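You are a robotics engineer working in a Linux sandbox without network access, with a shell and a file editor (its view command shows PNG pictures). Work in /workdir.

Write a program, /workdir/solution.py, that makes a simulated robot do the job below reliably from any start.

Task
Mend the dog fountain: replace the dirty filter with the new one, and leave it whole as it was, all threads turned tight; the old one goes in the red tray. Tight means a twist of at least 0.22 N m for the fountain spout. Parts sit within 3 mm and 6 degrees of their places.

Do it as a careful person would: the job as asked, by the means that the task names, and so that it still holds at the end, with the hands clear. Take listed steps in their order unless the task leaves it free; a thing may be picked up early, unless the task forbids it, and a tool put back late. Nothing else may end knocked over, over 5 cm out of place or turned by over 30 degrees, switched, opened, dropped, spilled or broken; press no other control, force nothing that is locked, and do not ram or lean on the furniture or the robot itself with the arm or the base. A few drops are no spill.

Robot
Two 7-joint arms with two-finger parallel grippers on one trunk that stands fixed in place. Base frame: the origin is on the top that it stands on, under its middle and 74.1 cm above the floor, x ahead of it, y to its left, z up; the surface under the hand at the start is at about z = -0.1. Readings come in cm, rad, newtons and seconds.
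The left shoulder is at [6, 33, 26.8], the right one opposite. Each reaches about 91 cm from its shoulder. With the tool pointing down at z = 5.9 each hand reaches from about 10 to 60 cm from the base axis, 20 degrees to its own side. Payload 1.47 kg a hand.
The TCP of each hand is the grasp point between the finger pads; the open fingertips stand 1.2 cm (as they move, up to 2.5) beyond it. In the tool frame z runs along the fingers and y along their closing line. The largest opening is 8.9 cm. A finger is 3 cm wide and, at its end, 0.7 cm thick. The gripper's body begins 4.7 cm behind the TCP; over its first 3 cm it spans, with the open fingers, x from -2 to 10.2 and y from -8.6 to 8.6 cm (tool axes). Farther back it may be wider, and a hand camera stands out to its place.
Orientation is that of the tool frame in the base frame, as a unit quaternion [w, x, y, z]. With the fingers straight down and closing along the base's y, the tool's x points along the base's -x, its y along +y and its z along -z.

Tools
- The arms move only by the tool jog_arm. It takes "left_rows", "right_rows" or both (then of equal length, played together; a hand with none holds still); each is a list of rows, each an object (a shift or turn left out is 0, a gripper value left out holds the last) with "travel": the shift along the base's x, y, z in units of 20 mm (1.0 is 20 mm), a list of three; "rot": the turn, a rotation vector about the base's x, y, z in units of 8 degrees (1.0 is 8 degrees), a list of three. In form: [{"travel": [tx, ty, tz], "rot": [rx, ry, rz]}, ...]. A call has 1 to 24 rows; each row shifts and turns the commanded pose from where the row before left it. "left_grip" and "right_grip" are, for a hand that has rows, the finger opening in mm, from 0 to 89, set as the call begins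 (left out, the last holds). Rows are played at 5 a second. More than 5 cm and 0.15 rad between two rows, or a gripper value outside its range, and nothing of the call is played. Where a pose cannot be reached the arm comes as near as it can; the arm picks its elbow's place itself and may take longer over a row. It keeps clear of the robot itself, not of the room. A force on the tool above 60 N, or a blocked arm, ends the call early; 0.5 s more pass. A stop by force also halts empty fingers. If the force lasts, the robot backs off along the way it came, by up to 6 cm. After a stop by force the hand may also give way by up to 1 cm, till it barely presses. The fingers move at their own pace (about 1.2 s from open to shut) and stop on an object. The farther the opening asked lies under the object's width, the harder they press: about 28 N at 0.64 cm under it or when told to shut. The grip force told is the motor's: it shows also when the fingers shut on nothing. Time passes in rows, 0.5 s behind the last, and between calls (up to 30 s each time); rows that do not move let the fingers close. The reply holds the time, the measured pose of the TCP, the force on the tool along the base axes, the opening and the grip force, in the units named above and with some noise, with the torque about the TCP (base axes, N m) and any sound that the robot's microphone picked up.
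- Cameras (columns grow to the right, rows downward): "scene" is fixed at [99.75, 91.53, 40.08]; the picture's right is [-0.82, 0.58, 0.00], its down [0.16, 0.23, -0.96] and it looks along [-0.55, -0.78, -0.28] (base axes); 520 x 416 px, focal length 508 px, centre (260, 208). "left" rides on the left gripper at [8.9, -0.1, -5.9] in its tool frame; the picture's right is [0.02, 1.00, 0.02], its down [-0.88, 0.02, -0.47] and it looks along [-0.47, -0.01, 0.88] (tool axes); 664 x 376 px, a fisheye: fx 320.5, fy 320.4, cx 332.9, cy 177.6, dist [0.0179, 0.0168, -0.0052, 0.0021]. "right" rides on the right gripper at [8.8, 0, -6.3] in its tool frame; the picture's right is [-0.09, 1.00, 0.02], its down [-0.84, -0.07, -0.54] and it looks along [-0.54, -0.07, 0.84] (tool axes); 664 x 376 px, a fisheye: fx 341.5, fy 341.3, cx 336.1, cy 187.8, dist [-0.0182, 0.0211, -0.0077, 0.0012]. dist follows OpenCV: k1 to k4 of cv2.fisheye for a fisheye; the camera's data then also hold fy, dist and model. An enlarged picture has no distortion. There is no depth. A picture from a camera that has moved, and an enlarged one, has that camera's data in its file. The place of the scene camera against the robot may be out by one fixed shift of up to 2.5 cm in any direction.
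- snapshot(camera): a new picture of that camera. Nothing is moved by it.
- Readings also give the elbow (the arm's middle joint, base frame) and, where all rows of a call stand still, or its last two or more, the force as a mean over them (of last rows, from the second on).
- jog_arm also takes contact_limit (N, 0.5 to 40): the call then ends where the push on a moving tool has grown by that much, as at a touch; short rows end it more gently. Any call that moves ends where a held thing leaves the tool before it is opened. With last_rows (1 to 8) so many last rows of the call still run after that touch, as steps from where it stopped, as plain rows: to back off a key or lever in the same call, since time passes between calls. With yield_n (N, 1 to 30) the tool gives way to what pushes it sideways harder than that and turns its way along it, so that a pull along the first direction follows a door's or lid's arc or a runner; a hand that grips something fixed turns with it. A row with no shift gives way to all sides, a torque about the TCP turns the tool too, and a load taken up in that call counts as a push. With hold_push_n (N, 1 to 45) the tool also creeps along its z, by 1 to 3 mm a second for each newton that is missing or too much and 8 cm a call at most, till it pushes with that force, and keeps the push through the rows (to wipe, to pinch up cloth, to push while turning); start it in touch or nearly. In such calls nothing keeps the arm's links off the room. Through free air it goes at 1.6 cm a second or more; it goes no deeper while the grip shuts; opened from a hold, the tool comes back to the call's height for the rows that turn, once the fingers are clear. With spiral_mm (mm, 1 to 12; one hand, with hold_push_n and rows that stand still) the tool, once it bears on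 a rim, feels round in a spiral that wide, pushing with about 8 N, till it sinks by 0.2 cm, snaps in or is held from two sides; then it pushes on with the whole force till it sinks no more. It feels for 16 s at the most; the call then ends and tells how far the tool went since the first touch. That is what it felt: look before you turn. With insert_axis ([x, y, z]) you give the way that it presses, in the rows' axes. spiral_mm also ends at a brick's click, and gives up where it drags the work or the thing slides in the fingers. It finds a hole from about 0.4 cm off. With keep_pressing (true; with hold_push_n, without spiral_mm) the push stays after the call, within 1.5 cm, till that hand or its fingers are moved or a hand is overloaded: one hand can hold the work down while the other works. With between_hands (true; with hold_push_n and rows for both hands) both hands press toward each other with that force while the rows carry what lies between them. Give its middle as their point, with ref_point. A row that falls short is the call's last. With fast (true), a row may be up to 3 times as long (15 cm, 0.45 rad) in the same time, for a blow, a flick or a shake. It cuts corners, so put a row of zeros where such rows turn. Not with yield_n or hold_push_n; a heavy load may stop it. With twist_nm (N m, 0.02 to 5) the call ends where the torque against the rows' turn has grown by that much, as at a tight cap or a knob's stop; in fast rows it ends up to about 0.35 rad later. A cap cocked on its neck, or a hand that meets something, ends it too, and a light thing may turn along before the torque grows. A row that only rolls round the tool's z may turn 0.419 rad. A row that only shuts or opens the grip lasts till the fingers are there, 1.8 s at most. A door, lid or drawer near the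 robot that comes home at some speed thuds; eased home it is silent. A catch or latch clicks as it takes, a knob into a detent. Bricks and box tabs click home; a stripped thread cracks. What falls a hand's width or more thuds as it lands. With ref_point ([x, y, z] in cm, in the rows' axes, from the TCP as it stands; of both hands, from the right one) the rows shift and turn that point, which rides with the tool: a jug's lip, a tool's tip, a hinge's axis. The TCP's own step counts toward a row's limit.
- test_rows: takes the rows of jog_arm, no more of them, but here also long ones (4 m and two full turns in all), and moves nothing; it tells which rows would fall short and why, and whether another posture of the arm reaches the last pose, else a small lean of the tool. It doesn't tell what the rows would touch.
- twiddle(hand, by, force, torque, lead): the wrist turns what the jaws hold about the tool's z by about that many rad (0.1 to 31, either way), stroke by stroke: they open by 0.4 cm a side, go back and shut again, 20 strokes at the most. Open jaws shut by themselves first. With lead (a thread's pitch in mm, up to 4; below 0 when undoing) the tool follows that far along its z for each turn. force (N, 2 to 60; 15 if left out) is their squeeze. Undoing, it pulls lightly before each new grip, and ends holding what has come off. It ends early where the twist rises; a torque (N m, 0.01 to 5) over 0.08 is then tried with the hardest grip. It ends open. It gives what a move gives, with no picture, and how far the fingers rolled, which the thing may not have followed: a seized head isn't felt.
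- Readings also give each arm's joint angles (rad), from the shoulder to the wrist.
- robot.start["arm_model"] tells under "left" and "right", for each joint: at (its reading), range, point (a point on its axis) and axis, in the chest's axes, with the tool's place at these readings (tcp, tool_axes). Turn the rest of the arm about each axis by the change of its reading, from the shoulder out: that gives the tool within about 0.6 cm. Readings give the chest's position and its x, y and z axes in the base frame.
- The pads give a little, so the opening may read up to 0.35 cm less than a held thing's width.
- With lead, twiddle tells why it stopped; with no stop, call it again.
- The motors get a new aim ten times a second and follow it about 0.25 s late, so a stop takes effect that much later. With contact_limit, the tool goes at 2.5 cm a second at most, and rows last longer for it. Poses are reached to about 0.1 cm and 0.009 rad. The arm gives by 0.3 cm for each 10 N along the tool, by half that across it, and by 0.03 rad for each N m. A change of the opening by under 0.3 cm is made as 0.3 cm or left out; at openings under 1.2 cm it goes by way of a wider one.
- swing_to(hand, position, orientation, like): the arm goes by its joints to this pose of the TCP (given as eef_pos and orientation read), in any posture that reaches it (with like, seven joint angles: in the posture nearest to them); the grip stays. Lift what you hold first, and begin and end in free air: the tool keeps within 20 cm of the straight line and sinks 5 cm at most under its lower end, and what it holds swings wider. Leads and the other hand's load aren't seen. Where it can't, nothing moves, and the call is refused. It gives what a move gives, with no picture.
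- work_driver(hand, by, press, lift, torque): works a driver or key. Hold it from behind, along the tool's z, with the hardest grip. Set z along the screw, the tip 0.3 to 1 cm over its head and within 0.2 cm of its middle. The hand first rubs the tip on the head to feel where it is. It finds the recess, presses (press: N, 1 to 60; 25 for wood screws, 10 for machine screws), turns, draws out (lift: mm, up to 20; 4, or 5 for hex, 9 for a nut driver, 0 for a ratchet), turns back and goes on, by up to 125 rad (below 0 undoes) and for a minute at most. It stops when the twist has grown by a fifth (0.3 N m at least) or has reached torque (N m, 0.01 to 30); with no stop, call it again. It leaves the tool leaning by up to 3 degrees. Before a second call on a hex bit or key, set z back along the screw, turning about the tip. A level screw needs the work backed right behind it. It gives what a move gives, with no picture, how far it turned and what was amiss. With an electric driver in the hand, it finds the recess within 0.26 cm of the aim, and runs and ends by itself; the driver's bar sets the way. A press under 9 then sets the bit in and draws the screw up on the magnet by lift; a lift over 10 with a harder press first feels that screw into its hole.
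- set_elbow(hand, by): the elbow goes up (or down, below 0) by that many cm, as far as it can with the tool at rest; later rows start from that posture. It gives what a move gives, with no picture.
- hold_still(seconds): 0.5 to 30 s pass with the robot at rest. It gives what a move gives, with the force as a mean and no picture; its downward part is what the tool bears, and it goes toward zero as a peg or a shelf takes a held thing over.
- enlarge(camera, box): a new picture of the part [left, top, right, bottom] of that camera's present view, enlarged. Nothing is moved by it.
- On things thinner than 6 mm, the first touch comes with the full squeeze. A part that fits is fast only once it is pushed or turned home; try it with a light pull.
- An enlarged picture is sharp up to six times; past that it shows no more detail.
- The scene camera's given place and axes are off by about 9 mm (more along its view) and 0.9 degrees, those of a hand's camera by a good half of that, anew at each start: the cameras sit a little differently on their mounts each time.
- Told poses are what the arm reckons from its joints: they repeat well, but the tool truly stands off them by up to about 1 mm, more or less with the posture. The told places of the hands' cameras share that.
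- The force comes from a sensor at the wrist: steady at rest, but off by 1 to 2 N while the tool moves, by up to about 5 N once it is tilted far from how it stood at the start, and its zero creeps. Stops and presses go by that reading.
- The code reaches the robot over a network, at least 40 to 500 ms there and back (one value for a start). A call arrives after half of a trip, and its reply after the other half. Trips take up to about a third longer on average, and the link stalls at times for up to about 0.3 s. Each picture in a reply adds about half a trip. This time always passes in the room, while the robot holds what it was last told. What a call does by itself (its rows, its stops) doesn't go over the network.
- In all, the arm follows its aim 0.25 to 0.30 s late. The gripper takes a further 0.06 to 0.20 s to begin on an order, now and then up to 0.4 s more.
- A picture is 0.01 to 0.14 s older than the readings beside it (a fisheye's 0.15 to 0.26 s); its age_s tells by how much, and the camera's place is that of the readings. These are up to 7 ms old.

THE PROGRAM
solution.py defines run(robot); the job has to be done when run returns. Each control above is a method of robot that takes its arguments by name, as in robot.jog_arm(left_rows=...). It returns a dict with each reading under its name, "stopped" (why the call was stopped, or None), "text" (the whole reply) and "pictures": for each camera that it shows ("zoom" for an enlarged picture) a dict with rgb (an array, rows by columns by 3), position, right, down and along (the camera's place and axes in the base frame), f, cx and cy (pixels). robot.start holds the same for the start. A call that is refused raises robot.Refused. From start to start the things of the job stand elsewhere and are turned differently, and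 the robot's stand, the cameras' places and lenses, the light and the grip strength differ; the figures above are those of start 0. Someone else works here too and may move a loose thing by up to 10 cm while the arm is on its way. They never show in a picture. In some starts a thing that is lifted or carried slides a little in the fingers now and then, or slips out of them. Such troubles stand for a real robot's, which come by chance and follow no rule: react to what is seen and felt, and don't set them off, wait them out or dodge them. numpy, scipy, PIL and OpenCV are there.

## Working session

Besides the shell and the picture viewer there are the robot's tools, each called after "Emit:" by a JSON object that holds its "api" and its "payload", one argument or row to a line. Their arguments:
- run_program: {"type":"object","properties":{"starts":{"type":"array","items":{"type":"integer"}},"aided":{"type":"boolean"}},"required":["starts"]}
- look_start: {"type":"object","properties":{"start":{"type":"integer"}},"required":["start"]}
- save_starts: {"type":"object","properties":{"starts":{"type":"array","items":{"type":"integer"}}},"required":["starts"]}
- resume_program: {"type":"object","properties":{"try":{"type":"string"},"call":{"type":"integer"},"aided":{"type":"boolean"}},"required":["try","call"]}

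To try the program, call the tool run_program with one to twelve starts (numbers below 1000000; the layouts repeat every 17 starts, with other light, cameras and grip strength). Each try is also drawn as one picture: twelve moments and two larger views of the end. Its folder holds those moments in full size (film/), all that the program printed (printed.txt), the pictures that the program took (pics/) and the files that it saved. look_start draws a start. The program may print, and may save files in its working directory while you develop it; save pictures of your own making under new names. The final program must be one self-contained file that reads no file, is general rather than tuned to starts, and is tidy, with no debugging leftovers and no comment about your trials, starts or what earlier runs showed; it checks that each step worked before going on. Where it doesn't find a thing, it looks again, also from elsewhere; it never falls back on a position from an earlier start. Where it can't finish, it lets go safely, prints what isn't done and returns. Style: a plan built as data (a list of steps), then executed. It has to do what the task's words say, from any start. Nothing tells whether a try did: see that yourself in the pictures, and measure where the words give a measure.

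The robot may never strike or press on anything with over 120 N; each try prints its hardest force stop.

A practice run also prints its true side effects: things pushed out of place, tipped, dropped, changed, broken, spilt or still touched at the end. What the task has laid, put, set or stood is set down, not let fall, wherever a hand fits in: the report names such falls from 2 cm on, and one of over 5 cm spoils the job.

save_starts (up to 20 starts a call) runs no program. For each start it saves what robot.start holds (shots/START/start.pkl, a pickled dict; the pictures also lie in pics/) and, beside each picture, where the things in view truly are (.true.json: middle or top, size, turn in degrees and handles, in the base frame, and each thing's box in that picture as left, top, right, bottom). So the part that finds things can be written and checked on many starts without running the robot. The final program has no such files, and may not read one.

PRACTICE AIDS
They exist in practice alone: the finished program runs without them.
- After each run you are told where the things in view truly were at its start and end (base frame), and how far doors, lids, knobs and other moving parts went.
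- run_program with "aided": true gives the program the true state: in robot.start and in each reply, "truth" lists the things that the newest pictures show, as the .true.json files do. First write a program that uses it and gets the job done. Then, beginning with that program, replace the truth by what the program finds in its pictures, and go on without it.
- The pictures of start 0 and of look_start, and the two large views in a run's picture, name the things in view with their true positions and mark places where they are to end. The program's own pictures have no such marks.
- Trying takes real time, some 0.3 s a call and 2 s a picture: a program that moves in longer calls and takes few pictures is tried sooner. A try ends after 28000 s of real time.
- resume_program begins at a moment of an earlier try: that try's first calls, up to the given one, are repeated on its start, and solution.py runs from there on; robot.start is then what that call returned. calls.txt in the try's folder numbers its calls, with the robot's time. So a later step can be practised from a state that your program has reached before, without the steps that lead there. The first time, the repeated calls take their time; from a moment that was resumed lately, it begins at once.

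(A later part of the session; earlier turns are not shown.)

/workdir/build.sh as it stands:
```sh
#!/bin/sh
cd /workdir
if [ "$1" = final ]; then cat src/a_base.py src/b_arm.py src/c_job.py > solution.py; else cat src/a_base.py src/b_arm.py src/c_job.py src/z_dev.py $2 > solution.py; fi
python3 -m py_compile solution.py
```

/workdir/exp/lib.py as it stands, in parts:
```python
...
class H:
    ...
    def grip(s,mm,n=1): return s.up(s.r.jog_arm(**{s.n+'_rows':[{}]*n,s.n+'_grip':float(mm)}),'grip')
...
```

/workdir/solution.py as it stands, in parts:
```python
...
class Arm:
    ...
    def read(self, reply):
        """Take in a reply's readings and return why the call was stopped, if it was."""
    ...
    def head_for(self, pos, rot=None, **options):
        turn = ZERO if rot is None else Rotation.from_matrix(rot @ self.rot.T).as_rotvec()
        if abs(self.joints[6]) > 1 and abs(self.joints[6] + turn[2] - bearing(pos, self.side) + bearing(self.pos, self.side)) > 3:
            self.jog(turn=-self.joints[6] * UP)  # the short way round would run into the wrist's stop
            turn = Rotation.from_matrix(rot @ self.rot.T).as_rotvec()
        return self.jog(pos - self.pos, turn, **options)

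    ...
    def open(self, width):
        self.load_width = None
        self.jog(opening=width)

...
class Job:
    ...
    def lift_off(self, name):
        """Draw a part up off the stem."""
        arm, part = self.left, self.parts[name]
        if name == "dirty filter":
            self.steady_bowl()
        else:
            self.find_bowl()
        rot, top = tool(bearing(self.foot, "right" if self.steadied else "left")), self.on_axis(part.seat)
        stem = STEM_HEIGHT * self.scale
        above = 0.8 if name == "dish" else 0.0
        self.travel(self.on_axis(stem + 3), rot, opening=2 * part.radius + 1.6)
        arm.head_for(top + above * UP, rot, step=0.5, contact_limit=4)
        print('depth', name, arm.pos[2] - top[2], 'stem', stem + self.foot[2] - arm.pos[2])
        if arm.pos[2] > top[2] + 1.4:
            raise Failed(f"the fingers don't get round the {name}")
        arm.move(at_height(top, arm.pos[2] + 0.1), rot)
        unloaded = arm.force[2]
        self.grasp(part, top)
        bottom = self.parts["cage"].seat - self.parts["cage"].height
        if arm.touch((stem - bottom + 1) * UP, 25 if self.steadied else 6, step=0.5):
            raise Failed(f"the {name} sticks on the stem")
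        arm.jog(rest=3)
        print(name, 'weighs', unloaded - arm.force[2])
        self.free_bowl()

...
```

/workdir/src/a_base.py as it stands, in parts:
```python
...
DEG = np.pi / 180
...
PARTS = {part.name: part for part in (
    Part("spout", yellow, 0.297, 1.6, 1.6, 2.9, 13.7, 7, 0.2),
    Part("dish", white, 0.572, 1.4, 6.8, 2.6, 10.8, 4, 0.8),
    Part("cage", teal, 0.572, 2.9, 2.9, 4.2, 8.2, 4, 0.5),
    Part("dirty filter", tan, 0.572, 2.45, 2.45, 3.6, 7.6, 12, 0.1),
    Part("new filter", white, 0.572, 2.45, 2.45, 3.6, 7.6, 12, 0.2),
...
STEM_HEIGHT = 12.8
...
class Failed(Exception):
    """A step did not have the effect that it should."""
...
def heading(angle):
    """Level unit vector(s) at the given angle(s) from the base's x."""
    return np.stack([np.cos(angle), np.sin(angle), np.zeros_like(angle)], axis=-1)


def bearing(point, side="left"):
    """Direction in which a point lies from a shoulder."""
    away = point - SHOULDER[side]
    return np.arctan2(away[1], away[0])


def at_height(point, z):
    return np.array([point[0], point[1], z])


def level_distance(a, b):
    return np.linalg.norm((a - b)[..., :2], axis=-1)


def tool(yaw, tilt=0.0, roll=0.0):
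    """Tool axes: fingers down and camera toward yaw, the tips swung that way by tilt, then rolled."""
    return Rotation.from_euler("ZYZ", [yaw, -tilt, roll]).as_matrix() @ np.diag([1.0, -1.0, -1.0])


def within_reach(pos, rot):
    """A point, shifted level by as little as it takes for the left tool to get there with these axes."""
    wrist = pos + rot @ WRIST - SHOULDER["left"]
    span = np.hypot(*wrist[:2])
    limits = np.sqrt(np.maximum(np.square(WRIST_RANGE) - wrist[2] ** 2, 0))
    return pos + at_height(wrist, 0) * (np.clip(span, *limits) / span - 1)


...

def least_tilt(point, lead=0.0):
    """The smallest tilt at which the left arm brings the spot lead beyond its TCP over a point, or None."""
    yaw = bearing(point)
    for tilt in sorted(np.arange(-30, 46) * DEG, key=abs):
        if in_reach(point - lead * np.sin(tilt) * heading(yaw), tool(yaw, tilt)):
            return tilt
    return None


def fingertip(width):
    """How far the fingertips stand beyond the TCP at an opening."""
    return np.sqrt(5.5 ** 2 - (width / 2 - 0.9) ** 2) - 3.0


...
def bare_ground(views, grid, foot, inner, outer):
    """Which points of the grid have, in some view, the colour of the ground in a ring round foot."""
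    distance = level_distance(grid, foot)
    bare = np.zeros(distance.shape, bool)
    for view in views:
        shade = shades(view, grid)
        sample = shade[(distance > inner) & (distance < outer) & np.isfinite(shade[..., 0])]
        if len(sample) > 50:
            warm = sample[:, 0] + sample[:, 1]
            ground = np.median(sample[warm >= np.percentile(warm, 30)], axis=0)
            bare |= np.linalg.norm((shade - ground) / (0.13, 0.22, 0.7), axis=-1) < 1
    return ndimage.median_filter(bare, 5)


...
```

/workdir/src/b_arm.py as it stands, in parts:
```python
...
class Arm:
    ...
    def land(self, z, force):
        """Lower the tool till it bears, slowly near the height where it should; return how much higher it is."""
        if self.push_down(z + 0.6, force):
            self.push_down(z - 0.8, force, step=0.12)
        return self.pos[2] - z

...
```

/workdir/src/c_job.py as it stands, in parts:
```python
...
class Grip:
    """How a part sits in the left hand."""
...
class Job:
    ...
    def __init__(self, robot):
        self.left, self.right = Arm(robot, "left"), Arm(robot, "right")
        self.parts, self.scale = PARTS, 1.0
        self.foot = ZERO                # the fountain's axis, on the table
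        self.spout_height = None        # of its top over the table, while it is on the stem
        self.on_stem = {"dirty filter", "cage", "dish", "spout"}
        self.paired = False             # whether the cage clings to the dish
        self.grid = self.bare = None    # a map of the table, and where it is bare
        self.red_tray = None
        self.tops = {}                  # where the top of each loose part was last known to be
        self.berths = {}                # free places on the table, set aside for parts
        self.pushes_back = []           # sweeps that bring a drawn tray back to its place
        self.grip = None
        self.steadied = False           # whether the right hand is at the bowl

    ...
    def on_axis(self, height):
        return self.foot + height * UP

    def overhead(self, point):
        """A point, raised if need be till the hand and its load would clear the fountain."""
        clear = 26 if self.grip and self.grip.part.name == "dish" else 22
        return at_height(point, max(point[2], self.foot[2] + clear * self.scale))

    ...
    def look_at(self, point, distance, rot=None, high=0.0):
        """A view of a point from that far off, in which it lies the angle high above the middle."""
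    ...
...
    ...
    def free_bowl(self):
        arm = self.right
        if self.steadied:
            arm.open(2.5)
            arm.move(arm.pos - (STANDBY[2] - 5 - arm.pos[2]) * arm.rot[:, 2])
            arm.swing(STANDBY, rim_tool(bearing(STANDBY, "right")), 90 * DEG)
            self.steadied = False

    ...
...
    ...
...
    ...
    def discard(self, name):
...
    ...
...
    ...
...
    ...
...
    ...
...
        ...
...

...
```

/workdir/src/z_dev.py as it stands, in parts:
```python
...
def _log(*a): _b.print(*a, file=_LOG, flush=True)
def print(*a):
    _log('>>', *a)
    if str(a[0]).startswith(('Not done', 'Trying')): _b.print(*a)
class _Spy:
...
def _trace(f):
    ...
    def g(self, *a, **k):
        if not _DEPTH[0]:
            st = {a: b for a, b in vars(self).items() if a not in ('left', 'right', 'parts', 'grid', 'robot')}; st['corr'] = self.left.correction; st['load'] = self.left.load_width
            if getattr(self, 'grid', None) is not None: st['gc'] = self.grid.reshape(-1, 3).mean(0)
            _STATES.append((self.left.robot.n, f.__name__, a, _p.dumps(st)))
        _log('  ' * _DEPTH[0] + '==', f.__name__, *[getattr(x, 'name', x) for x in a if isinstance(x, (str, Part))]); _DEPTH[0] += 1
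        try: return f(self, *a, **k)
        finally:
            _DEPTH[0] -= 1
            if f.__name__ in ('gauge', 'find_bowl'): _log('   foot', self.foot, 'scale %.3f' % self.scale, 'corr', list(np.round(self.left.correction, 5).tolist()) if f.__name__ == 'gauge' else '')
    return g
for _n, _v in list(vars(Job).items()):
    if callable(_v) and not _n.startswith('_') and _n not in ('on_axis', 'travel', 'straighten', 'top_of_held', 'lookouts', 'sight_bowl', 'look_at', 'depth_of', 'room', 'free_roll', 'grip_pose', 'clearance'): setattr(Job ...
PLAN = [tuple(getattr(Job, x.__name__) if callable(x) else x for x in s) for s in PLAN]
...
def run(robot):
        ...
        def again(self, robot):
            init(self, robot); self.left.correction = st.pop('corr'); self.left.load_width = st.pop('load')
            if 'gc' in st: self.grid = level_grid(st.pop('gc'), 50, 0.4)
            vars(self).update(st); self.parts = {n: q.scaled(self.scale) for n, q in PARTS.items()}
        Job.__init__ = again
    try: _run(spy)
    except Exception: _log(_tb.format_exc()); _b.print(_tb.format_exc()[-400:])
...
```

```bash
            yield self.look_at(first, 36, tool(bearing(first) - 50 * DEG, 25 * DEG))
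        for span, angle, height, tilt in LOOKOUTS:
            self.travel(at_height(SHOULDER["left"] + span * heading(angle), height), tool(angle, tilt))
            yield self.left.look()

    def raise_hands(self):
        span, angle, height, tilt = LOOKOUTS[0]
        self.right.move(at_height(self.right.pos, STANDBY[2]))
        self.right.swing(STANDBY, rim_tool(bearing(STANDBY, "right")), 90 * DEG)
        self.left.move(within_reach(at_height(self.left.pos, height), self.left.rot))
        self.left.swing(at_height(SHOULDER["left"] + span * heading(angle), height), tool(angle, tilt))

    # ---- finding things

    def find_fountain(self):
        """Find the yellow spout that has the bowl's rim round it, and measure both."""
        spout = PARTS["spout"]
        for view in self.lookouts():
            for top in find_tops(view, spout, spout.seat):
                rim = fit_circle(view, at_height(top, RIM_HEIGHT), RIM_RADIUS, 1.6, give=0.14, wall=RIM_WIDTH)
                if rim.support > 0.45:
                    return self.measure_bowl(*self.gauge_camera(top))
        raise Failed("the fountain is nowhere to be seen")

    def gauge_camera(self, top):
        """Sight the spout from all round to learn the camera's true mount; return its top and wide views."""
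        arm, outward = self.left, bearing(top)
        sightings, wide = [], []
        for out, aside, up, yaw, tilt in GAUGE_POSES:
            pos = top + out * heading(outward) + aside * heading(outward + 90 * DEG) + up * UP
            arm.move(pos, tool(outward + yaw * DEG, tilt * DEG))
            view = arm.zoom(top, 3.5)
            hole = find_hole(view, PARTS["spout"], top)
            if hole is None:
                raise Failed("the spout is no longer where it was seen")
            sightings.append((view, hole.centre))
            if len(sightings) > 1:
                top, miss = intersect([(view.eye, point) for view, point in sightings])
                if miss > 2:
                    raise Failed("the spout has moved")
            if up > 7:
                wide.append(arm.look())

        def misses(unknown):
            gaps = []
            for told, point in sightings:
                true, ray = View(told.picture, unknown[:6]), (point - told.eye) @ told.axes
                gaps.append(np.cross((unknown[6:] - true.eye) @ true.axes, ray / np.linalg.norm(ray)))
            return np.r_[np.ravel(gaps), 0.05 * unknown[:3], 2.5 * unknown[3:6]]

        fit = least_squares(misses, np.r_[arm.correction, top])
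        if np.abs(fit.fun[:-6]).max() > 0.08:
            raise Failed("the sightings of the spout disagree")
        arm.correction = fit.x[:6]
        return fit.x[6:], [View(view.picture, arm.correction) for view in wide]

    def measure_bowl(self, top, views):
        """Take the fountain's size and the table's height from views of the rim round the spout."""
        guess = top - (PARTS["spout"].seat - RIM_HEIGHT) * UP
        rims = [(view.eye, fit_circle(view, guess, RIM_RADIUS, 1.2, wall=RIM_WIDTH)) for view in views]
        centre, miss = intersect([(eye, rim.centre) for eye, rim in rims] + [(top, guess)])
        if miss > 0.2:
            raise Failed("the sightings of the bowl disagree")
        radii = [rim.radius * (eye[2] - centre[2]) / (eye[2] - guess[2]) for eye, rim in rims]
        self.scale = np.median(radii) / RIM_RADIUS
        self.parts = {name: part.scaled(self.scale) for name, part in PARTS.items()}
        self.foot = centre - RIM_HEIGHT * self.scale * UP
        self.spout_height = top[2] - self.foot[2]

    def sight_bowl(self, view):
        """Update the fountain's place from a view of its rim; tell whether the rim was seen."""
        radius, wall = RIM_RADIUS * self.scale, RIM_WIDTH * self.scale
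        known = self.on_axis(RIM_HEIGHT * self.scale)
        step = 0.3
        grid = level_grid(known, 30, step)
        blue = view.colours(grid) @ BLUE
        contrast = np.nan_to_num(ring_mean(blue, (radius - 2) / step, radius / step)
                                 - ring_mean(blue, radius / step, (radius + 2) / step))
        for guess in (known, best_point(grid, contrast)):
            rim = fit_circle(view, guess, radius, 1.0, give=0.0005, wall=wall)
            if rim.support > 0.3:
                self.foot = at_height(rim.centre, self.foot[2])
                return True
        return False

    def stem_tool(self):
        """Axes of the left tool over the stem; a tilted hand comes from the side, to keep its wrist bent."""
        tilt = self.grip.tilt if self.grip else 0.0
        return tool(bearing(self.foot) - 2 * max(tilt, 0), tilt)

    def find_bowl(self):
        """Look at the bowl from above till it is seen where it was expected."""
        for distance in (29, 29, 40, 29, 45, 29):
            expected = self.foot
            rim = self.on_axis(RIM_HEIGHT * self.scale)
            view = self.look_at(rim, distance * self.scale, self.stem_tool(), 8 * DEG)
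            if self.sight_bowl(view) and level_distance(self.foot, expected) < 1:
                return
        raise Failed("the bowl's rim can't be made out")

    def find_red_tray(self):
        """Look at the red tray, past what the hand holds, till it is seen where it was expected."""
        for _ in range(4):
            expected, way = self.red_tray, self.foot - self.red_tray
            view = self.look_at(expected, 40, tool(np.arctan2(way[1], way[0]), -20 * DEG), 15 * DEG)
            self.red_tray = find_tray(view, expected[2])
            if self.red_tray is None:
                self.red_tray = expected
                self.red_tray = self.search_red_tray(self.lookouts())
            elif level_distance(self.red_tray, expected) < 2:
                return
        raise Failed("the red tray can't be made out")

    def search_red_tray(self, views):
        for view in views:
            middle = find_tray(view, self.foot[2] + 2.5)
            if middle is not None:
                return middle
        raise Failed("the red tray is nowhere to be seen")

    def find_part(self, part):
        """The top of a loose part, looked for where it was last and then all over the table."""
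        known = self.tops.get(part.name)
        z = self.foot[2] + part.height if known is None else known[2]
        for view in self.lookouts(known):
            for near in find_tops(view, part, z):
                found = find_top(self.left.zoom(near, 3.2), part, near)
                if found and found[0][2] > self.foot[2] + part.height - 2:
                    self.tops[part.name] = view.slide(found[0], z) if abs(found[0][2] - z) < 2 else found[0]
                    return self.tops[part.name]
        raise Failed(f"the {part.name} is nowhere to be seen")

    def sight_top(self, part, near):
        """The place and the lean of a part's top that should be near a point."""
        found = find_top(self.left.zoom(near, 3.2), part, near)
        if not found or np.linalg.norm(found[0] - near) > 3:
            raise Failed(f"the {part.name} is no longer where it was")
        return found

    # ---- room on the table

    def survey(self):
        """Map the bare table, find the red tray and the new filter, and set places aside for parts."""
        views = list(self.lookouts())
        radius, new = RIM_RADIUS * self.scale, self.parts["new filter"]
        self.grid = level_grid(self.foot, 50, MAP_STEP)
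        self.bare = bare_ground(views[:2], self.grid, self.foot, radius + 3, radius + 10)
        self.red_tray = self.search_red_tray(views)
        for top in find_tops(views[1], new, self.foot[2] + TRAY_FLOOR + new.height)[:1]:
            self.tops[new.name] = top
        for name in ("dish", "spout", "cage"):
            self.choose_berth(self.parts[name])

    def room(self, part):
        """For each point of the table's map, how far off the nearest edge or thing but that part is."""
        room = ndimage.distance_transform_edt(np.pad(self.bare, 1))[1:-1, 1:-1] * MAP_STEP
        room = np.minimum(room, level_distance(self.grid, self.foot) - RIM_RADIUS * self.scale)
        for name, place in {**self.berths, **self.tops}.items():
            if name != part.name:
                room = np.minimum(room, level_distance(self.grid, place) - self.parts[name].span)
        return room

    def choose_berth(self, part):
        """Set a roomy place aside for a part, near the fountain and out of the right hand's way."""
        span, way = level_distance(self.grid, SHOULDER["left"]), level_distance(self.grid, self.foot)
        pinch = self.foot - RIM_RADIUS * self.scale * heading(bearing(self.foot, "right"))
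        room = np.minimum(self.room(part), level_distance(self.grid, pinch) - 4)
        unfit = (span < 22.5) | (span > 66) | (way > 36)
        score = np.minimum(room, max(part.span + 4, 9)) - 0.05 * way - 100 * unfit
        self.berths[part.name] = best_point(self.grid, score)

    def hand_at(self, part, place, tilt):
        """Axes of the left tool at a part's place; an upright hand is turned to where it has most room."""
        if abs(tilt) > 3 * DEG:
            return tool(bearing(place), tilt)
        room, finger = self.room(part), part.radius + 1.5
        outline = np.array([(9, 0, 0), (3, 7, 0), (3, -7, 0), (0, finger, 0), (0, -finger, 0)])

        def merit(turn):
            rot = tool(bearing(place) + turn, tilt)
            spare = [room.flat[level_distance(self.grid, spot).argmin()] for spot in place + outline @ rot.T]
            return np.minimum(spare, (4, 0, 0, 2, 2)).sum() - abs(turn) + 100 * in_reach(place, rot)

        return tool(bearing(place) + max(np.arange(-135, 136, 15) * DEG, key=merit), tilt)

    # ---- the right hand

    def steady_bowl(self):
        """Pinch the bowl's rim with the right hand, so that the fountain can't turn or lift."""
        arm = self.right

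        def approach(back, **options):
            yaw = bearing(self.foot, "right")
            wall = self.on_axis(RIM_HEIGHT * self.scale) - (RIM_RADIUS - 0.3) * self.scale * heading(yaw)
            arm.move(wall - back * rim_tool(yaw)[:, 2], rim_tool(yaw), **options)

        self.find_bowl()
        self.steadied = True
        approach(30, opening=2.5)
        approach(12)
        self.find_bowl()
        approach(5)
        approach(0.6, step=0.5, contact_limit=5)
        arm.close_on(0.9, 0.5)
        self.find_bowl()

    def free_bowl(self):
        arm = self.right
        if self.steadied:
            arm.open(2.5)
            arm.move(arm.pos - (STANDBY[2] - 5 - arm.pos[2]) * arm.rot[:, 2])
            arm.swing(STANDBY, rim_tool(bearing(STANDBY, "right")), 90 * DEG)
            self.steadied = False

    # ---- taking parts

    def take(self, part):
        """Get a part into the left hand from wherever it is."""
        if self.grip:
            return
        if part.name not in self.on_stem:
            self.pick_up(part)
            return
        top = self.unscrew(part) if part.name == "spout" else self.lift_off(part)
        self.grip = Grip(part, top, 0.0)
        self.on_stem.remove(part.name)
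        self.free_bowl()

    def reach_round(self, part, height, rot):
        """Bring the open fingers down round a part on the stem, as far as the stem's tip lets them."""
        arm = self.left
        self.travel(self.on_axis(max(height, STEM_HEIGHT * self.scale) + 3.5), rot, opening=2 * part.radius + 1.4)
        arm.head_for(self.on_axis(height + part.above), rot, step=0.5, contact_limit=4)
        if arm.pos[2] > self.foot[2] + height + 1.4:
            raise Failed(f"the fingers don't get round the {part.name}")
        arm.move(at_height(self.foot, arm.pos[2] + 0.1), rot)

    def unscrew(self, spout):
        """Undo the spout till a light pull lifts it; return its top in tool axes."""
        arm = self.left
        self.steady_bowl()
        start = tool(bearing(self.foot, "right") - STROKE / 2)
        self.reach_round(spout, self.spout_height, start)
        rise = PITCH * STROKE / (2 * np.pi)
        for _ in range(24):
            unloaded = arm.force[2]
            arm.close_on(2 * spout.radius)
            arm.jog(rise * UP, STROKE * UP, arc=0.21)
            self.spout_height = min(self.spout_height + rise, spout.seat + THREAD)
            arm.jog(0.25 * UP, rest=2)
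            if unloaded - arm.force[2] < 2.5 and not arm.touch(3.5 * UP, 6):
                return spout.above * UP
            arm.open(2 * spout.radius + 1.2)
            arm.move(self.on_axis(self.spout_height + spout.above), start, arc=0.3)
        raise Failed("the spout does not come off its thread")

    def lift_off(self, part):
        """Draw a part up off the stem, with the bowl held if it sits tight; return its top in tool axes."""
        arm, cage = self.left, self.parts["cage"]
        way = STEM_HEIGHT * self.scale + 1 - (cage.seat - cage.height)
        snug = part.name == "dirty filter"
        if not snug:
            self.find_bowl()
            self.reach_round(part, part.seat, tool(bearing(self.foot)))
            start = arm.pos
            arm.close_on(2 * part.radius)
            if not arm.touch(way * UP, 6, step=0.5):
                return (self.on_axis(part.seat) - start) @ arm.rot
            arm.land(start[2], part.push)
            self.let_go()
        self.steady_bowl()
        self.reach_round(part, part.seat, tool(bearing(self.foot, "right")))
        start = arm.pos
        above = start[2] - self.foot[2] - part.seat
        arm.close_on(2 * part.radius)
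        stuck = arm.touch(above * UP, 30, step=0.2)
        if not snug:
            self.free_bowl()
        elif above > 0.5:  # the stem's tip allowed only a shallow grip: take a deeper one
            arm.open(2 * part.radius + 1)
            arm.move(start)
            arm.close_on(2 * part.radius)
            above = part.above
        if stuck or arm.touch(way * UP, 25 if snug else 6, step=0.5):
            raise Failed(f"the {part.name} sticks on the stem")
        return above * UP

    def grip_pose(self, part, top):
        """Place, axes and tilt of the left tool for taking a standing part."""
        point, lead = top + part.above * UP, 1.9
        tilt = least_tilt(point, lead)
        if tilt is None:
            raise Failed(f"the {part.name} is out of reach")
        return point - lead * np.sin(tilt) * heading(bearing(top)), self.hand_at(part, point, tilt), tilt

    def pick_up(self, part):
        """Take a loose part, sighting it anew on the way down."""
        arm = self.left
        top = self.find_part(part)
        if level_distance(top, SHOULDER["left"]) > FARTHEST + 1.3:
            self.draw_tray(top)
            top = self.find_part(part)
        pos, rot, _ = self.grip_pose(part, top)
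        self.travel(within_reach(pos + 7 * UP, rot), rot, opening=2 * part.radius + 2.2)
        top, _ = self.sight_top(part, top)
        pos, rot, tilt = self.grip_pose(part, top)
        arm.move(pos, rot, exact=True, step=0.5, contact_limit=5)
        if np.linalg.norm(self.sight_top(part, top)[0] - top) > 0.6:
            raise Failed(f"the {part.name} has moved")
        arm.close_on(2 * part.radius)
        self.grip = Grip(part, (top - arm.pos) @ arm.rot, tilt)
        del self.tops[part.name]
        arm.move(within_reach(arm.pos + 4 * UP, rot))

    # ---- a tray that stands too far off

    def rake(self, start, end):
        """Sweep the shut fingertips along the ground, to slide a tray by its rim."""
        arm = self.left
        rot = tool(bearing(start), max(least_tilt(point + 3 * UP) for point in (start, end)))
        corner = rot @ (-1.5, 0, fingertip(0))
        self.travel(within_reach(start - corner + 8 * UP, rot), rot, opening=0)
        arm.move(start - corner + 1.5 * UP)
        if not arm.touch(-2.5 * UP, 3, step=0.2):
            raise Failed("the fingers met no ground")
        arm.jog(0.1 * UP)
        arm.touch(end - start, 20)
        arm.move(within_reach(arm.pos + 8 * UP, rot))
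        arm.open(7)

    def draw_tray(self, top):
        """Draw the tray on which a part stands toward the arm, till the part is in reach."""
        outward = heading(bearing(top))
        foot = at_height(top, self.foot[2] + TRAY_FLOOR)
        grid = level_grid(foot, 24, MAP_STEP)
        labels = ndimage.label(bare_ground([self.look_at(top, 32)], grid, foot, 4, 6))[0]
        floor = labels == np.bincount(labels[(labels > 0) & (level_distance(grid, foot) < 6)], minlength=1).argmax()
        along, aside = (grid - foot) @ outward, (grid - foot) @ np.cross(UP, outward)
        fit = ((ndimage.distance_transform_edt(floor) * MAP_STEP > 2.2) & (np.abs(aside) > 6)
               & (level_distance(grid, SHOULDER["left"]) < FARTHEST))
        if not fit.any():
            raise Failed("the tray is out of reach")
        spot = best_point(grid, 100 * fit - np.abs(aside - aside[floor].mean()) - 0.3 * along)
        lane = floor & (np.abs((grid - spot) @ np.cross(UP, outward)) < 0.5)
        edge = spot + ((grid - spot) @ outward)[lane].min() * outward
        pull = level_distance(top, SHOULDER["left"]) - FARTHEST
        self.rake(spot, edge - pull * outward)
        edge = at_height(edge, self.foot[2])
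        self.pushes_back.append((edge - (pull + 5.5) * outward, edge - 3.2 * outward))

    def return_tray(self):
        while self.pushes_back:
            self.rake(*self.pushes_back[-1])
            self.pushes_back.pop()

    # ---- putting parts down

    def check_grip(self):
        """See how the held part now sits in the fingers; the tool has to stand at the grip's tilt."""
        arm, grip = self.left, self.grip
        expected = arm.pos + arm.rot @ grip.top
        view = arm.zoom(expected, 3.2)
        found = find_top(view, grip.part, expected)
        if found and np.linalg.norm(found[0] - expected) < 1.5:
            top, lean = found
            grip.top = (top - view.eye + arm.camera().eye - arm.pos) @ arm.rot
            grip.tilt = np.arcsin(arm.rot[2, 0]) + lean

    def let_go(self):
        """Open the left fingers and draw them back."""
        arm, self.grip = self.left, None
        arm.open(arm.width + 1.6)
        arm.move(within_reach(arm.pos + 7 * UP, arm.rot))

    def set_down(self, place):
        """Lower the held part onto a place, and let it go once it stands there."""
        arm, grip = self.left, self.grip
        part = grip.part
        props = [self.parts["cage"].height, 0.0] if part.name == "dish" else [0.0]
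        top = place + (part.height + props[0]) * UP
        rot = self.hand_at(part, top, grip.tilt or least_tilt(top))
        self.travel(within_reach(top + 6 * UP - rot @ grip.top, rot), rot)
        self.check_grip()
        for prop in props:
            high = arm.land(place[2] + prop + part.height - (rot @ grip.top)[2], 3)
            if high > -0.6:
                break
        if not -0.6 < high < 1.0:
            raise Failed(f"the {part.name} finds no level place to stand")
        self.tops[part.name] = arm.pos + arm.rot @ grip.top
        if part.name == "dish":
            self.paired = prop > 0
        self.let_go()

    def lay_aside(self, name):
        """Take a part off the fountain and stand it on the table."""
        if name == "cage" and self.paired:
            self.on_stem.remove(name)
            return
        part = self.parts[name]
        self.take(part)
        try:
            self.set_down(self.berths[name])
        except Failed:
            self.bare[level_distance(self.grid, self.berths[name]) < 1] = False
            self.choose_berth(part)
            raise

    def discard(self, name):
        """Take a part off the fountain and stand it in the red tray."""
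        self.take(self.parts[name])
        self.find_red_tray()
        self.set_down(at_height(self.red_tray, self.foot[2] + TRAY_FLOOR))
        self.find_red_tray()
        if level_distance(self.red_tray, self.tops[name]) > 3.5:
            raise Failed(f"the {name} is not in the red tray")

    # ---- building the fountain up

    def put_on_stem(self):
        """Thread the held part onto the stem and lower it till it bears."""
        arm, grip = self.left, self.grip
        part = grip.part
        depth = part.height + (self.parts["cage"].height if part.name == "dish" and self.paired else 0)
        over = STEM_HEIGHT * self.scale + depth
        self.find_bowl()
        self.travel(self.on_axis(over + 2) - self.stem_tool() @ grip.top, self.stem_tool())
        self.check_grip()
        offset = self.stem_tool() @ grip.top
        arm.move(self.on_axis(over + 0.5) - offset, self.stem_tool(), exact=True)
        entered = self.foot[2] + over - offset[2] - 0.8
        if not arm.push_down(entered, 7, step=0.15):
            arm.jog(rest=2, hold_push_n=10, spiral_mm=3, insert_axis=[0, 0, -1])
            if arm.pos[2] > entered + 0.15:
                raise Failed(f"the {part.name} does not find the stem")
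        rest = part.seat + (THREAD if part.name == "spout" else 0)
        high = arm.land(self.foot[2] + rest - offset[2], part.push)
        if high < -0.65 or (high > 1.5 and part.name != "new filter"):
            raise Failed(f"the {part.name} does not come to rest at its height")
        self.on_stem.add(part.name)
        self.let_go()

    def feel_top(self, part):
        """Press down along the stem with the fingertips; return how far over a part's seat they bear."""
        opening = part.radius + 0.5
        seat = part.seat + fingertip(opening)
        self.find_bowl()
        self.travel(self.on_axis(STEM_HEIGHT * self.scale + 6.5), self.stem_tool(), opening=opening)
        high = self.left.land(self.foot[2] + seat, part.push)
        self.let_go()
        return high

    def fit(self, name):
        """Put a part on the fountain, and make sure that it sits at its height."""
        if name == "cage" and self.paired:
            return
        part = self.parts[name]
        if name not in self.on_stem:
            self.take(part)
            self.put_on_stem()
        high = self.feel_top(part)
        if not -0.35 < high < 0.35 + (THREAD if name == "spout" else 0):
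            raise Failed(f"the {name} sits {high:.1f} cm off its height")
        self.spout_height = part.seat + high

    def tighten(self, name):
        """Screw the spout down till it resists a twist well above what counts as tight."""
        arm, spout = self.left, self.parts[name]
        if name not in self.on_stem:
            self.fit(name)
        self.steady_bowl()
        start = tool(bearing(self.foot, "right") + STROKE / 2)
        self.reach_round(spout, self.spout_height, start)

        def resists(angle, twist, arc):
            sink = PITCH * angle / (2 * np.pi)
            arm.move(self.on_axis(self.spout_height + 0.1), start, arc=0.3)
            arm.close_on(2 * spout.radius)
            stopped = arm.jog(-2.5 * sink * UP, -angle * UP, arc=arc, twist_nm=twist)
            arm.open(2 * spout.radius + 1.2)
            self.spout_height = max(self.spout_height - sink, spout.seat)
            return "torque" in (stopped or "")

        tight = any(resists(STROKE, 0.28, 0.14) for _ in range(20))
        resists(70 * DEG, 0.42, 0.055)
        tight = tight and any(resists(40 * DEG, 0.3, 0.03) for _ in range(3))
        arm.move(arm.pos + 4 * UP)
        self.spout_height = self.sight_top(spout, self.on_axis(spout.seat))[0][2] - self.foot[2]
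        if self.spout_height > spout.seat + 0.35:
            self.free_bowl()
            self.take(spout)
            raise Failed("the spout's thread did not take")
        if not tight:
            raise Failed("the spout is not tight")
        self.free_bowl()

    # ---- mishaps

    def recover(self, name=None):
        """Get both hands clear after a mishap, and find out whether the part at work is on the stem."""
        arm = self.left
        spot = arm.pos
        if not (self.grip and arm.load_width):
            if self.grip:
                self.tops[name] = at_height(spot, self.foot[2] + self.grip.part.height)
            self.grip = None
            arm.open(max(arm.width + 1.2, 4))
        arm.head_for(within_reach(self.overhead(spot), arm.rot), step=0.5, contact_limit=8)
        self.free_bowl()
        if name and not self.grip and level_distance(spot, self.foot) < 3:
            part = self.parts[name]
            high = self.feel_top(part)
            if high > -0.35:
                self.on_stem.add(name)
                self.spout_height = part.seat + high
            else:
                self.on_stem.discard(name)
                self.tops[name] = self.on_axis(part.height)

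    def give_up(self):
        """Put down what is held and take the hands away, as far as that can be done."""
        def put_down():
            if self.grip:
                self.choose_berth(self.grip.part)
                self.set_down(self.berths[self.grip.part.name])

        for action in (self.recover, put_down, self.raise_hands):
            try:
                action()
            except (Failed, self.left.robot.Refused) as trouble:
                print(f"While letting go: {trouble}")


PLAN = [
    ("raise the hands", Job.raise_hands),
    ("find the fountain", Job.find_fountain),
    ("survey the table", Job.survey),
    ("unscrew the spout", Job.lay_aside, "spout"),
    ("take the dish off", Job.lay_aside, "dish"),
    ("take the cage off", Job.lay_aside, "cage"),
    ("put the dirty filter in the red tray", Job.discard, "dirty filter"),
    ("fit the new filter", Job.fit, "new filter"),
    ("put its tray back in place", Job.return_tray),
    ("fit the cage", Job.fit, "cage"),
    ("fit the dish", Job.fit, "dish"),
    ("fit the spout", Job.fit, "spout"),
    ("screw the spout tight", Job.tighten, "spout"),
    ("take the hands away", Job.raise_hands),
]
ATTEMPTS = 5


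def run(robot):
    job = Job(robot)
    for index, (wording, action, *arguments) in enumerate(PLAN):
        for attempt in range(ATTEMPTS):
            try:
                if attempt:
                    job.recover(*arguments)
                action(job, *arguments)
                break
            except (Failed, robot.Refused) as trouble:
                print(f"Trying to {wording}: {trouble}")
        else:
            job.give_up()
            print("Not done:", "; ".join(step[0] for step in PLAN[index:]))
            return
    print("Done: the new filter is in, the spout is tight and the old filter is in the red tray.")
E
python3 - <<'E'
s=open('/workdir/src/c_job.py').read()
s=s.replace("THREAD = 0.7 ","FARTHEST = 85.5  # from the left shoulder, of what the fingers reach well on the table\nTHREAD = 0.7 ")
open('/workdir/src/c_job.py','w').write(s)
s=open('/workdir/src/a_base.py').read()
a=s.index('def find_trays')
s=s[:a]+'''def find_tray(view, z):
    """The middle of the best red square of a tray's size at height z, or None."""
    step = 0.2
    grid = level_grid(view.slide(view.eye + view.axes[:, 2], z), 40, step)
    redness = np.nan_to_num(shades(view, grid)[..., 0])
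    strongest = cv2.blur(redness, (25, 25)).max()
    best, middle = 0.6, None
    for share in (0.6, 0.75):
        mask = ndimage.binary_opening(redness > max(share * strongest, 0.45), iterations=2)
        for outline in cv2.findContours(mask.astype(np.uint8), cv2.RETR_EXTERNAL, cv2.CHAIN_APPROX_SIMPLE)[0]:
            (column, row), sides, _ = cv2.minAreaRect(outline)
            short, long = np.sort(sides) * step
            squareness = cv2.contourArea(cv2.convexHull(outline)) * step ** 2 / max(long, 1) ** 2
            if short > 8 and long < 20 and squareness > best:
                best, middle = squareness, grid[0, 0] + step * np.array([row, column, 0])
    return middle
'''
open('/workdir/src/a_base.py','w').write(s)
E
cat > /tmp/a.py <<'E'
exec(open('/workdir/tools/dv.py').read())
for d in sorted(glob.glob('/workdir/runs/021_*')+glob.glob('/workdir/runs/019_*')):
    r=Run(d); o=[]; h=[]
    for n in r.shots:
        k=r.R[n-1]
        if k[1]['camera']!='left': continue
        T=r.truth(n); p,R=r.pose(n)
        if k[0]=='snapshot' and (p[2]>33 or R[2,0]<-.3):
            m=find_tray(r.view(n),T['red tray']['foot_top_z'][0]+2.5); o.append('-' if m is None else '%.1f'%level_distance(m,np.array(T['red tray']['centre']))+('*' if R[2,0]<-.3 else ''))
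        if k[0]=='enlarge' and n<26:
            t=T['fountain spout']; top=np.array([*t['centre'][:2],t['foot_top_z'][1]]); v=r.view(n)
            c=find_hole(v,PARTS['spout'],top+(0.5,-.5,1.5 if len(h)<2 else 0.3)); h.append('-' if c is None else '%.1f'%level_distance(v.slide(c.centre,top[2]),top))
    print(d[-11:],*o,'|',*h)
E
python3 /tmp/a.py
```

```text
Traceback (most recent call last):
  File "/tmp/a.py", line 9, in <module>
    m=find_tray(r.view(n),T['red tray']['foot_top_z'][0]+2.5); o.append('-' if m is None else '%.1f'%level_distance(m,np.array(T['red tray']['centre']))+('*' if R[2,0]<-.3 else ''))
                          ~^^^^^^^^^^^^
KeyError: 'red tray'
```

```bash
cd /workdir && sed -i "s/T=r.truth(n); p,R=r.pose(n)/T={**r.truth(40),**r.truth(n)}; p,R=r.pose(n)/" /tmp/a.py && python3 /tmp/a.py
```

```text
/019_start1 0.6 0.4 - 0.3* 0.3* | 0.1 0.1 0.1 0.0 0.1 0.1 0.1
019_start12 0.5 0.5 - | 0.1 0.1 0.2 0.2 0.2 0.1 0.1
019_start13 0.2 0.2 - 0.2* 0.3* | 0.0 0.0 0.0 0.1 0.0 0.0 0.1
019_start14 0.4 0.3 - | 0.1 0.1 0.1 0.2 0.0 0.1 0.1
/019_start3 1.6 1.6 - 0.4* 0.3* | 0.0 0.0 0.0 0.0 0.0 0.0 0.0
/019_start4 0.2 0.2 - - 0.2* 0.2* | 0.0 0.1 0.0 0.1 0.1 0.0 0.0
/019_start7 0.5 0.4 - | 0.1 0.1 0.0 0.0 0.1 0.1 0.0
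/019_start8 0.1 0.1 - | 0.0 0.0 0.0 0.0 0.0 0.0 0.0
021_start35 - - - 0.3* 0.2* | 0.0 0.1 0.1 0.0 0.1 0.0 0.0
021_start36 0.1 0.1 - 0.3* 0.4* | 0.1 0.2 0.2 0.1 0.2 0.1 0.1
021_start38 0.2 0.2 - - 0.2* 0.1* | 0.1 0.0 0.1 0.1 0.0 0.1 0.1
021_start39 0.4 0.4 - 0.4* 0.4* | 0.0 0.0 0.0 0.1 0.0 0.0 0.0
021_start40 0.2 0.2 - 0.1* 0.1* | 0.0 0.0 0.0 0.0 0.0 0.0 0.0
021_start41 0.5 0.4 - 0.3* 0.3* | 0.1 0.1 0.1 0.1 0.1 0.1 0.1
021_start42 1.1 - 0.4 - - 1.1 1.1 | 0.2 0.2
021_start43 0.3 0.4 - 0.1* 0.1* | 0.2 0.2 0.1 0.2 0.1 0.2 0.2
021_start44 0.4 0.5 - 0.3* | 0.0 0.1 0.0 0.0 0.0 0.0 0.0
021_start46 0.3 0.3 - 0.1* 0.1* | 0.1 0.1 0.1 0.1 0.2 0.1 0.1
021_start47 0.8 0.9 - 0.1* 0.2* | 0.1 0.1 0.1 0.1 0.0 0.1 0.1
021_start48 0.4 0.4 - 0.1* 0.2* | 0.1 0.1 0.1 0.1 0.1 0.0 0.1
```

```bash
cd /workdir && python3 - <<'E'
def sub(f,pairs):
    s=open(f).read()
    for a,b in pairs:
        assert a in s,a
        s=s.replace(a,b)
    open(f,'w').write(s)
s=open('src/a_base.py').read(); a=s.index('def least_tilt'); b=s.index('def fingertip')
sub('src/a_base.py',[(s[a:b],'''def least_tilt(point, lead=0.0):
    """The least outward tilt at which a point isn't too far for the spot lead beyond the left TCP."""
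    yaw = bearing(point)
    for tilt in np.arange(46) * DEG:
        pos = point - lead * np.sin(tilt) * heading(yaw)
        if (within_reach(pos, tool(yaw, tilt)) - pos) @ heading(yaw) >= 0:
            return tilt
    raise Failed("the place is out of reach")


'''),
('''"""Which points of the grid have, in some view, the colour of the ground in a ring round foot."""''','''"""Which points of the grid join the ground in a ring round foot and, in some view, have its colour."""'''),
('''    distance = level_distance(grid, foot)
    bare = np.zeros(distance.shape, bool)
''','''    ring = (level_distance(grid, foot) > inner) & (level_distance(grid, foot) < outer)
    bare = np.zeros(ring.shape, bool)
'''),
("shade[(distance > inner) & (distance < outer) & np","shade[ring & np"),
('''    return ndimage.median_filter(bare, 5)
''','''    labels = ndimage.label(ndimage.median_filter(bare, 5))[0]
    return labels == np.bincount(labels[ring], minlength=2)[1:].argmax() + 1
''')])
sub('src/c_job.py',[
("self.spout_height = None        # of its top over the table, while it is on the stem","self.pile = None                # height of the uppermost part's top over the table"),
("self.spout_height","self.pile"),
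("        self.grip = None\n        self.steadied","        self.at_work = None             # the part last handled\n        self.grip = None\n        self.steadied"),
("views[:2], self.grid","views[:3], self.grid"),
('''        tilt = least_tilt(point, lead)
        if tilt is None:
            raise Failed(f"the {part.name} is out of reach")
''','''        tilt = least_tilt(point, lead)
'''),
('''        labels = ndimage.label(bare_ground([self.look_at(top, 32)], grid, foot, 4, 6))[0]
        floor = labels == np.bincount(labels[(labels > 0) & (level_distance(grid, foot) < 6)], minlength=1).argmax()
''','''        floor = bare_ground([self.look_at(top, 32)], grid, foot, 4, 6)
'''),
('''        if self.grip:
            return
        if part.name not''','''        self.at_work = part
        if self.grip:
            return
        if part.name not'''),
('''        del self.tops[part.name]
''','''        del self.tops[part.name]
        if part.name == "dish" and top[2] < self.foot[2] + part.height + 2:
            self.paired = False
'''),
("grip.tilt or least_tilt(top)","grip.tilt if grip.tilt > 10 * DEG else least_tilt(top)"),
("entered = self.foot[2] + over - offset[2] - 0.8","entered = self.foot[2] + stem + (0 if part.name == \"cage\" else part.height) - 0.8 - offset[2]"),
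('''        over = STEM_HEIGHT * self.scale + depth
''','''        stem = STEM_HEIGHT * self.scale
'''),
("on_axis(over + 2)","on_axis(stem + depth + 2)"),("on_axis(over + 0.5)","on_axis(stem + depth + 0.5)"),
("self.scale + 6.5)","self.scale + 9)"),
('''            self.take(part)
            self.put_on_stem()
''','''            self.take(part)
            if name == "dish" and not self.paired and "cage" not in self.on_stem:
                self.lay_aside(name)
                self.fit("cage")
                self.take(part)
            self.put_on_stem()
'''),
('''        self.at_work = part
        if self.grip:
''','''        if self.grip and self.grip.part != part:
            self.put_down()
        self.at_work = part
        if self.grip:
'''),
('''    def lay_aside(self''','''    def put_down(self):
        """Stand whatever is held on a free place."""
        if self.grip:
            self.choose_berth(self.grip.part)
            self.set_down(self.berths[self.grip.part.name])

    def lay_aside(self'''),
("self.on_stem.remove(name)\n            return","self.on_stem.discard(name)\n            return"),
("job.recover(*arguments)","job.recover()"),
])
s=open('src/c_job.py').read(); a=s.index('    def recover'); b=s.index('            try:\n                action()')
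sub('src/c_job.py',[(s[a:b],'''    def recover(self):
        """Get both hands clear after a mishap, and find out whether the part at work is on the stem."""
        arm, part = self.left, self.at_work
        spot = arm.pos
        if not (self.grip and arm.load_width):
            if self.grip:
                self.tops[part.name] = at_height(spot, self.foot[2] + part.height)
            self.grip = None
            arm.open(max(arm.width + 1.2, 4))
        arm.head_for(within_reach(self.overhead(spot), arm.rot), step=0.5, contact_limit=8)
        self.free_bowl()
        if part and not self.grip and level_distance(spot, self.foot) < 3:
            if self.feel_top(part) > -0.35:
                self.on_stem.add(part.name)
                self.tops.pop(part.name, None)
            else:
                self.on_stem.discard(part.name)
                self.tops.setdefault(part.name, self.on_axis(part.height))

    def give_up(self):
        """Put down what is held and take the hands away, as far as that can be done."""
        for action in (self.recover, self.put_down, self.raise_hands):
'''),
('''        high = self.left.land(self.foot[2] + seat, part.push)
''','''        high = self.left.land(self.foot[2] + seat, part.push)
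        self.pile = part.seat + high
'''),
('''cm off its height")
        self.pile = part.seat + high
''','''cm off its height")
''')])
sub('src/z_dev.py',[
("('left', 'right', 'parts', 'grid', 'robot')};","('left', 'right', 'parts', 'grid', 'robot', 'grip', 'at_work')}; st['g'] = self.grip and (self.grip.part.name, self.grip.top, self.grip.tilt); st['w'] = self.at_work and self.at_work.name;"),
("        try: return f(self, *a, **k)\n","""        try:
            r = f(self, *a, **k)
            if f.__name__ in ('feel_top', 'sight_top', 'find_part'): _log('>>', f.__name__, *[np.round(x, 2) for x in (r if isinstance(r, tuple) else [r])])
            if f.__name__ == 'check_grip': _log('>> grip', self.grip.top, round(self.grip.tilt / DEG, 1))
            if f.__name__ == 'survey': _log('>> berths', self.berths, self.tops, self.red_tray)
            return r
"""),
("('gauge', 'find_bowl')","('measure_bowl', 'find_bowl')"),("== 'gauge'","== 'measure_bowl'"),
("('on_axis', ","('on_axis', 'overhead', 'stem_tool', 'hand_at', 'choose_berth', "),
("for n, q in PARTS.items()}\n","for n, q in PARTS.items()}\n            self.grip = st['g'] and Grip(self.parts[st['g'][0]], *st['g'][1:]); self.at_work = st['w'] and self.parts[st['w']]\n"),
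("('Not done', 'Trying')","('Not done', 'Trying', 'Done', 'While')"),
])
E
./build.sh
python3 -m pyflakes solution.py 2>&1 | head
```

```text
python3.13: No module named pyflakes
```

Emit:
{"api": "run_program", "payload": {
  "starts": [35,42,46,47],
  "aided": true
}}

```text
start 35: the program ran to its end; ended at 724 s after 419 calls; force stops 0; side effects: none; picture: runs/025_start35/film.png
truly, at the start (base frame, cm): fountain bowl middle [43.9, 20.5, 6.4], turned 149.0 degrees; new filter middle [72.4, -5.5, 1.9], turned 113.0 degrees; filter cage middle [43.9, 20.5, 6.1], turned 149.0 degrees; drinking dish middle [43.9, 20.5, 9.7], turned 149.0 degrees; fountain spout middle [43.9, 20.5, 12.9], turned 81.0 degrees; dirty filter middle [43.9, 20.5, 5.8], turned 149.0 degrees; fountain scrap top [9.2, 13.8, -0.1], turned -176.0 degrees; dog fountain leaflet middle [33.3, -10.0, 12.8], turned 169.0 degrees; yellow t-shirt middle [41.3, -33.8, 2.7], its own corners (two of the hem, then the upper outer ends) [[42.5, -25.9, -0.3], [41.8, -33.2, -0.3], [30.6, -36.5, -0.4], [50.0, -30.0, -0.4]], the middle of its top edge [37.4, -41.5, 0.0], 20% lying open
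truly, at the end (base frame, cm): fountain bowl middle [43.5, 21.1, 6.4], turned 155.0 degrees; new filter middle [43.5, 21.1, 5.8], turned 103.0 degrees; filter cage middle [43.6, 21.1, 6.1], turned 147.0 degrees; drinking dish middle [43.6, 21.2, 9.7], turned 149.0 degrees; fountain spout middle [43.5, 21.1, 12.7], turned 49.0 degrees; dirty filter middle [9.2, 13.8, 1.9], turned 95.0 degrees; fountain scrap top [9.2, 13.8, -0.1], turned -176.0 degrees; dog fountain leaflet middle [33.3, -10.0, 12.8], turned 169.0 degrees; yellow t-shirt middle [41.3, -33.8, 2.7], its own corners (two of the hem, then the upper outer ends) [[42.5, -25.9, -0.3], [41.8, -33.2, -0.3], [30.6, -36.5, -0.4], [50.0, -30.0, -0.4]], the middle of its top edge [37.4, -41.5, 0.0], 20% lying open
Trying to fit the cage: the cage is no longer where it was
Done: the new filter is in, the spout is tight and the old filter is in the red tray.

start 42: the program ran to its end; ended at 643 s after 321 calls; force stops 0; side effects: none; picture: runs/025_start42/film.png
truly, at the start (base frame, cm): fountain bowl middle [47.4, 16.2, 5.4], turned -163.0 degrees; new filter middle [89.8, 10.8, 1.5], turned -14.0 degrees; filter cage middle [47.4, 16.2, 5.1], turned -163.0 degrees; drinking dish middle [47.4, 16.2, 8.3], turned -163.0 degrees; fountain spout middle [47.4, 16.2, 10.8], turned -163.0 degrees; dirty filter middle [47.4, 16.2, 4.8], turned -163.0 degrees; fountain scrap top [21.4, 5.8, -0.2], turned 154.0 degrees; dog fountain leaflet middle [55.6, -10.4, 12.7], turned -179.0 degrees; red tray middle [21.4, 5.8, 1.2], turned 154.0 degrees
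truly, at the end (base frame, cm): fountain bowl middle [47.3, 15.8, 5.4], turned -165.0 degrees; new filter middle [47.3, 15.8, 4.8], turned -105.0 degrees; filter cage middle [47.4, 15.8, 5.1], turned -164.0 degrees; drinking dish middle [47.4, 15.8, 8.3], turned -164.0 degrees; fountain spout middle [47.3, 15.8, 10.8], turned 121.0 degrees; dirty filter middle [21.3, 5.7, 1.5], turned 116.0 degrees; fountain scrap top [21.4, 5.8, -0.2], turned 154.0 degrees; dog fountain leaflet middle [55.6, -10.4, 12.7], turned -179.0 degrees
Done: the new filter is in, the spout is tight and the old filter is in the red tray.

start 46: the program ran to its end; ended at 648 s after 299 calls; force stops 0; side effects: none; picture: runs/025_start46/film.png
truly, at the start (base frame, cm): fountain bowl middle [54.5, 16.4, 6.4], turned 168.0 degrees; new filter middle [88.5, 5.5, 1.9], turned 30.0 degrees; filter cage middle [54.5, 16.4, 6.1], turned 168.0 degrees; drinking dish middle [54.5, 16.4, 9.7], turned 168.0 degrees; fountain spout middle [54.5, 16.4, 12.8], turned 108.0 degrees; dirty filter middle [54.5, 16.4, 5.8], turned 168.0 degrees; fountain scrap top [20.3, 7.5, 0.0], turned 162.0 degrees; dog fountain leaflet middle [55.5, -8.5, 12.9], turned 176.0 degrees; red tray middle [20.3, 7.5, 1.3], turned 162.0 degrees
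truly, at the end (base frame, cm): fountain bowl middle [55.1, 16.0, 6.4], turned 169.0 degrees; new filter middle [55.1, 16.0, 5.8], turned -54.0 degrees; filter cage middle [44.2, 33.1, 1.8], turned -171.0 degrees; drinking dish middle [33.4, 23.5, 1.0], turned 140.0 degrees; fountain spout middle [69.7, 29.5, 1.1], turned -115.0 degrees; dirty filter middle [20.3, 7.4, 1.9], turned 96.0 degrees; fountain scrap top [20.3, 7.5, 0.0], turned 162.0 degrees; dog fountain leaflet middle [55.5, -8.5, 12.9], turned 176.0 degrees
Trying to fit the new filter: the part slipped out of the fingers
Trying to put its tray back in place: the left hand can't get to its place
Trying to put its tray back in place: the left hand can't get to its place
Trying to put its tray back in place: the left hand can't get to its place
Trying to put its tray back in place: the left hand can't get to its place
Trying to put its tray back in place: the left hand can't get to its place
Not done: put its tray back in place; fit the cage; fit the dish; fit the spout; screw the spout tight; take the hands away

start 47: the program ran to its end; ended at 745 s after 345 calls; force stops 0; side effects: none; picture: runs/025_start47/film.png
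truly, at the start (base frame, cm): fountain bowl middle [53.5, 14.8, 5.8], turned 173.0 degrees; new filter middle [86.9, -4.5, 1.8], turned 41.0 degrees; filter cage middle [53.5, 14.8, 5.5], turned 173.0 degrees; drinking dish middle [53.5, 14.8, 8.7], turned 173.0 degrees; fountain spout middle [53.5, 14.8, 11.3], turned -102.0 degrees; dirty filter middle [53.5, 14.8, 5.2], turned 173.0 degrees; fountain scrap top [19.8, 13.8, 0.2], turned 151.0 degrees; dog fountain leaflet middle [52.8, -12.4, 13.0], turned 173.0 degrees; red tray middle [19.8, 13.8, 1.5], turned 151.0 degrees
truly, at the end (base frame, cm): fountain bowl middle [54.6, 13.8, 5.8], turned 167.0 degrees; new filter middle [54.6, 13.8, 5.2], turned -25.0 degrees; filter cage middle [54.7, 13.7, 5.5], turned 169.0 degrees; drinking dish middle [54.7, 13.7, 8.7], turned 169.0 degrees; fountain spout middle [54.6, 13.8, 11.3], turned 58.0 degrees; dirty filter middle [20.0, 13.6, 1.8], turned 86.0 degrees; fountain scrap top [19.9, 13.7, 0.2], turned 151.0 degrees; dog fountain leaflet middle [52.8, -12.4, 13.0], turned 173.0 degrees
Trying to fit the spout: the spout is no longer where it was
Done: the new filter is in, the spout is tight and the old filter is in the red tray.
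```

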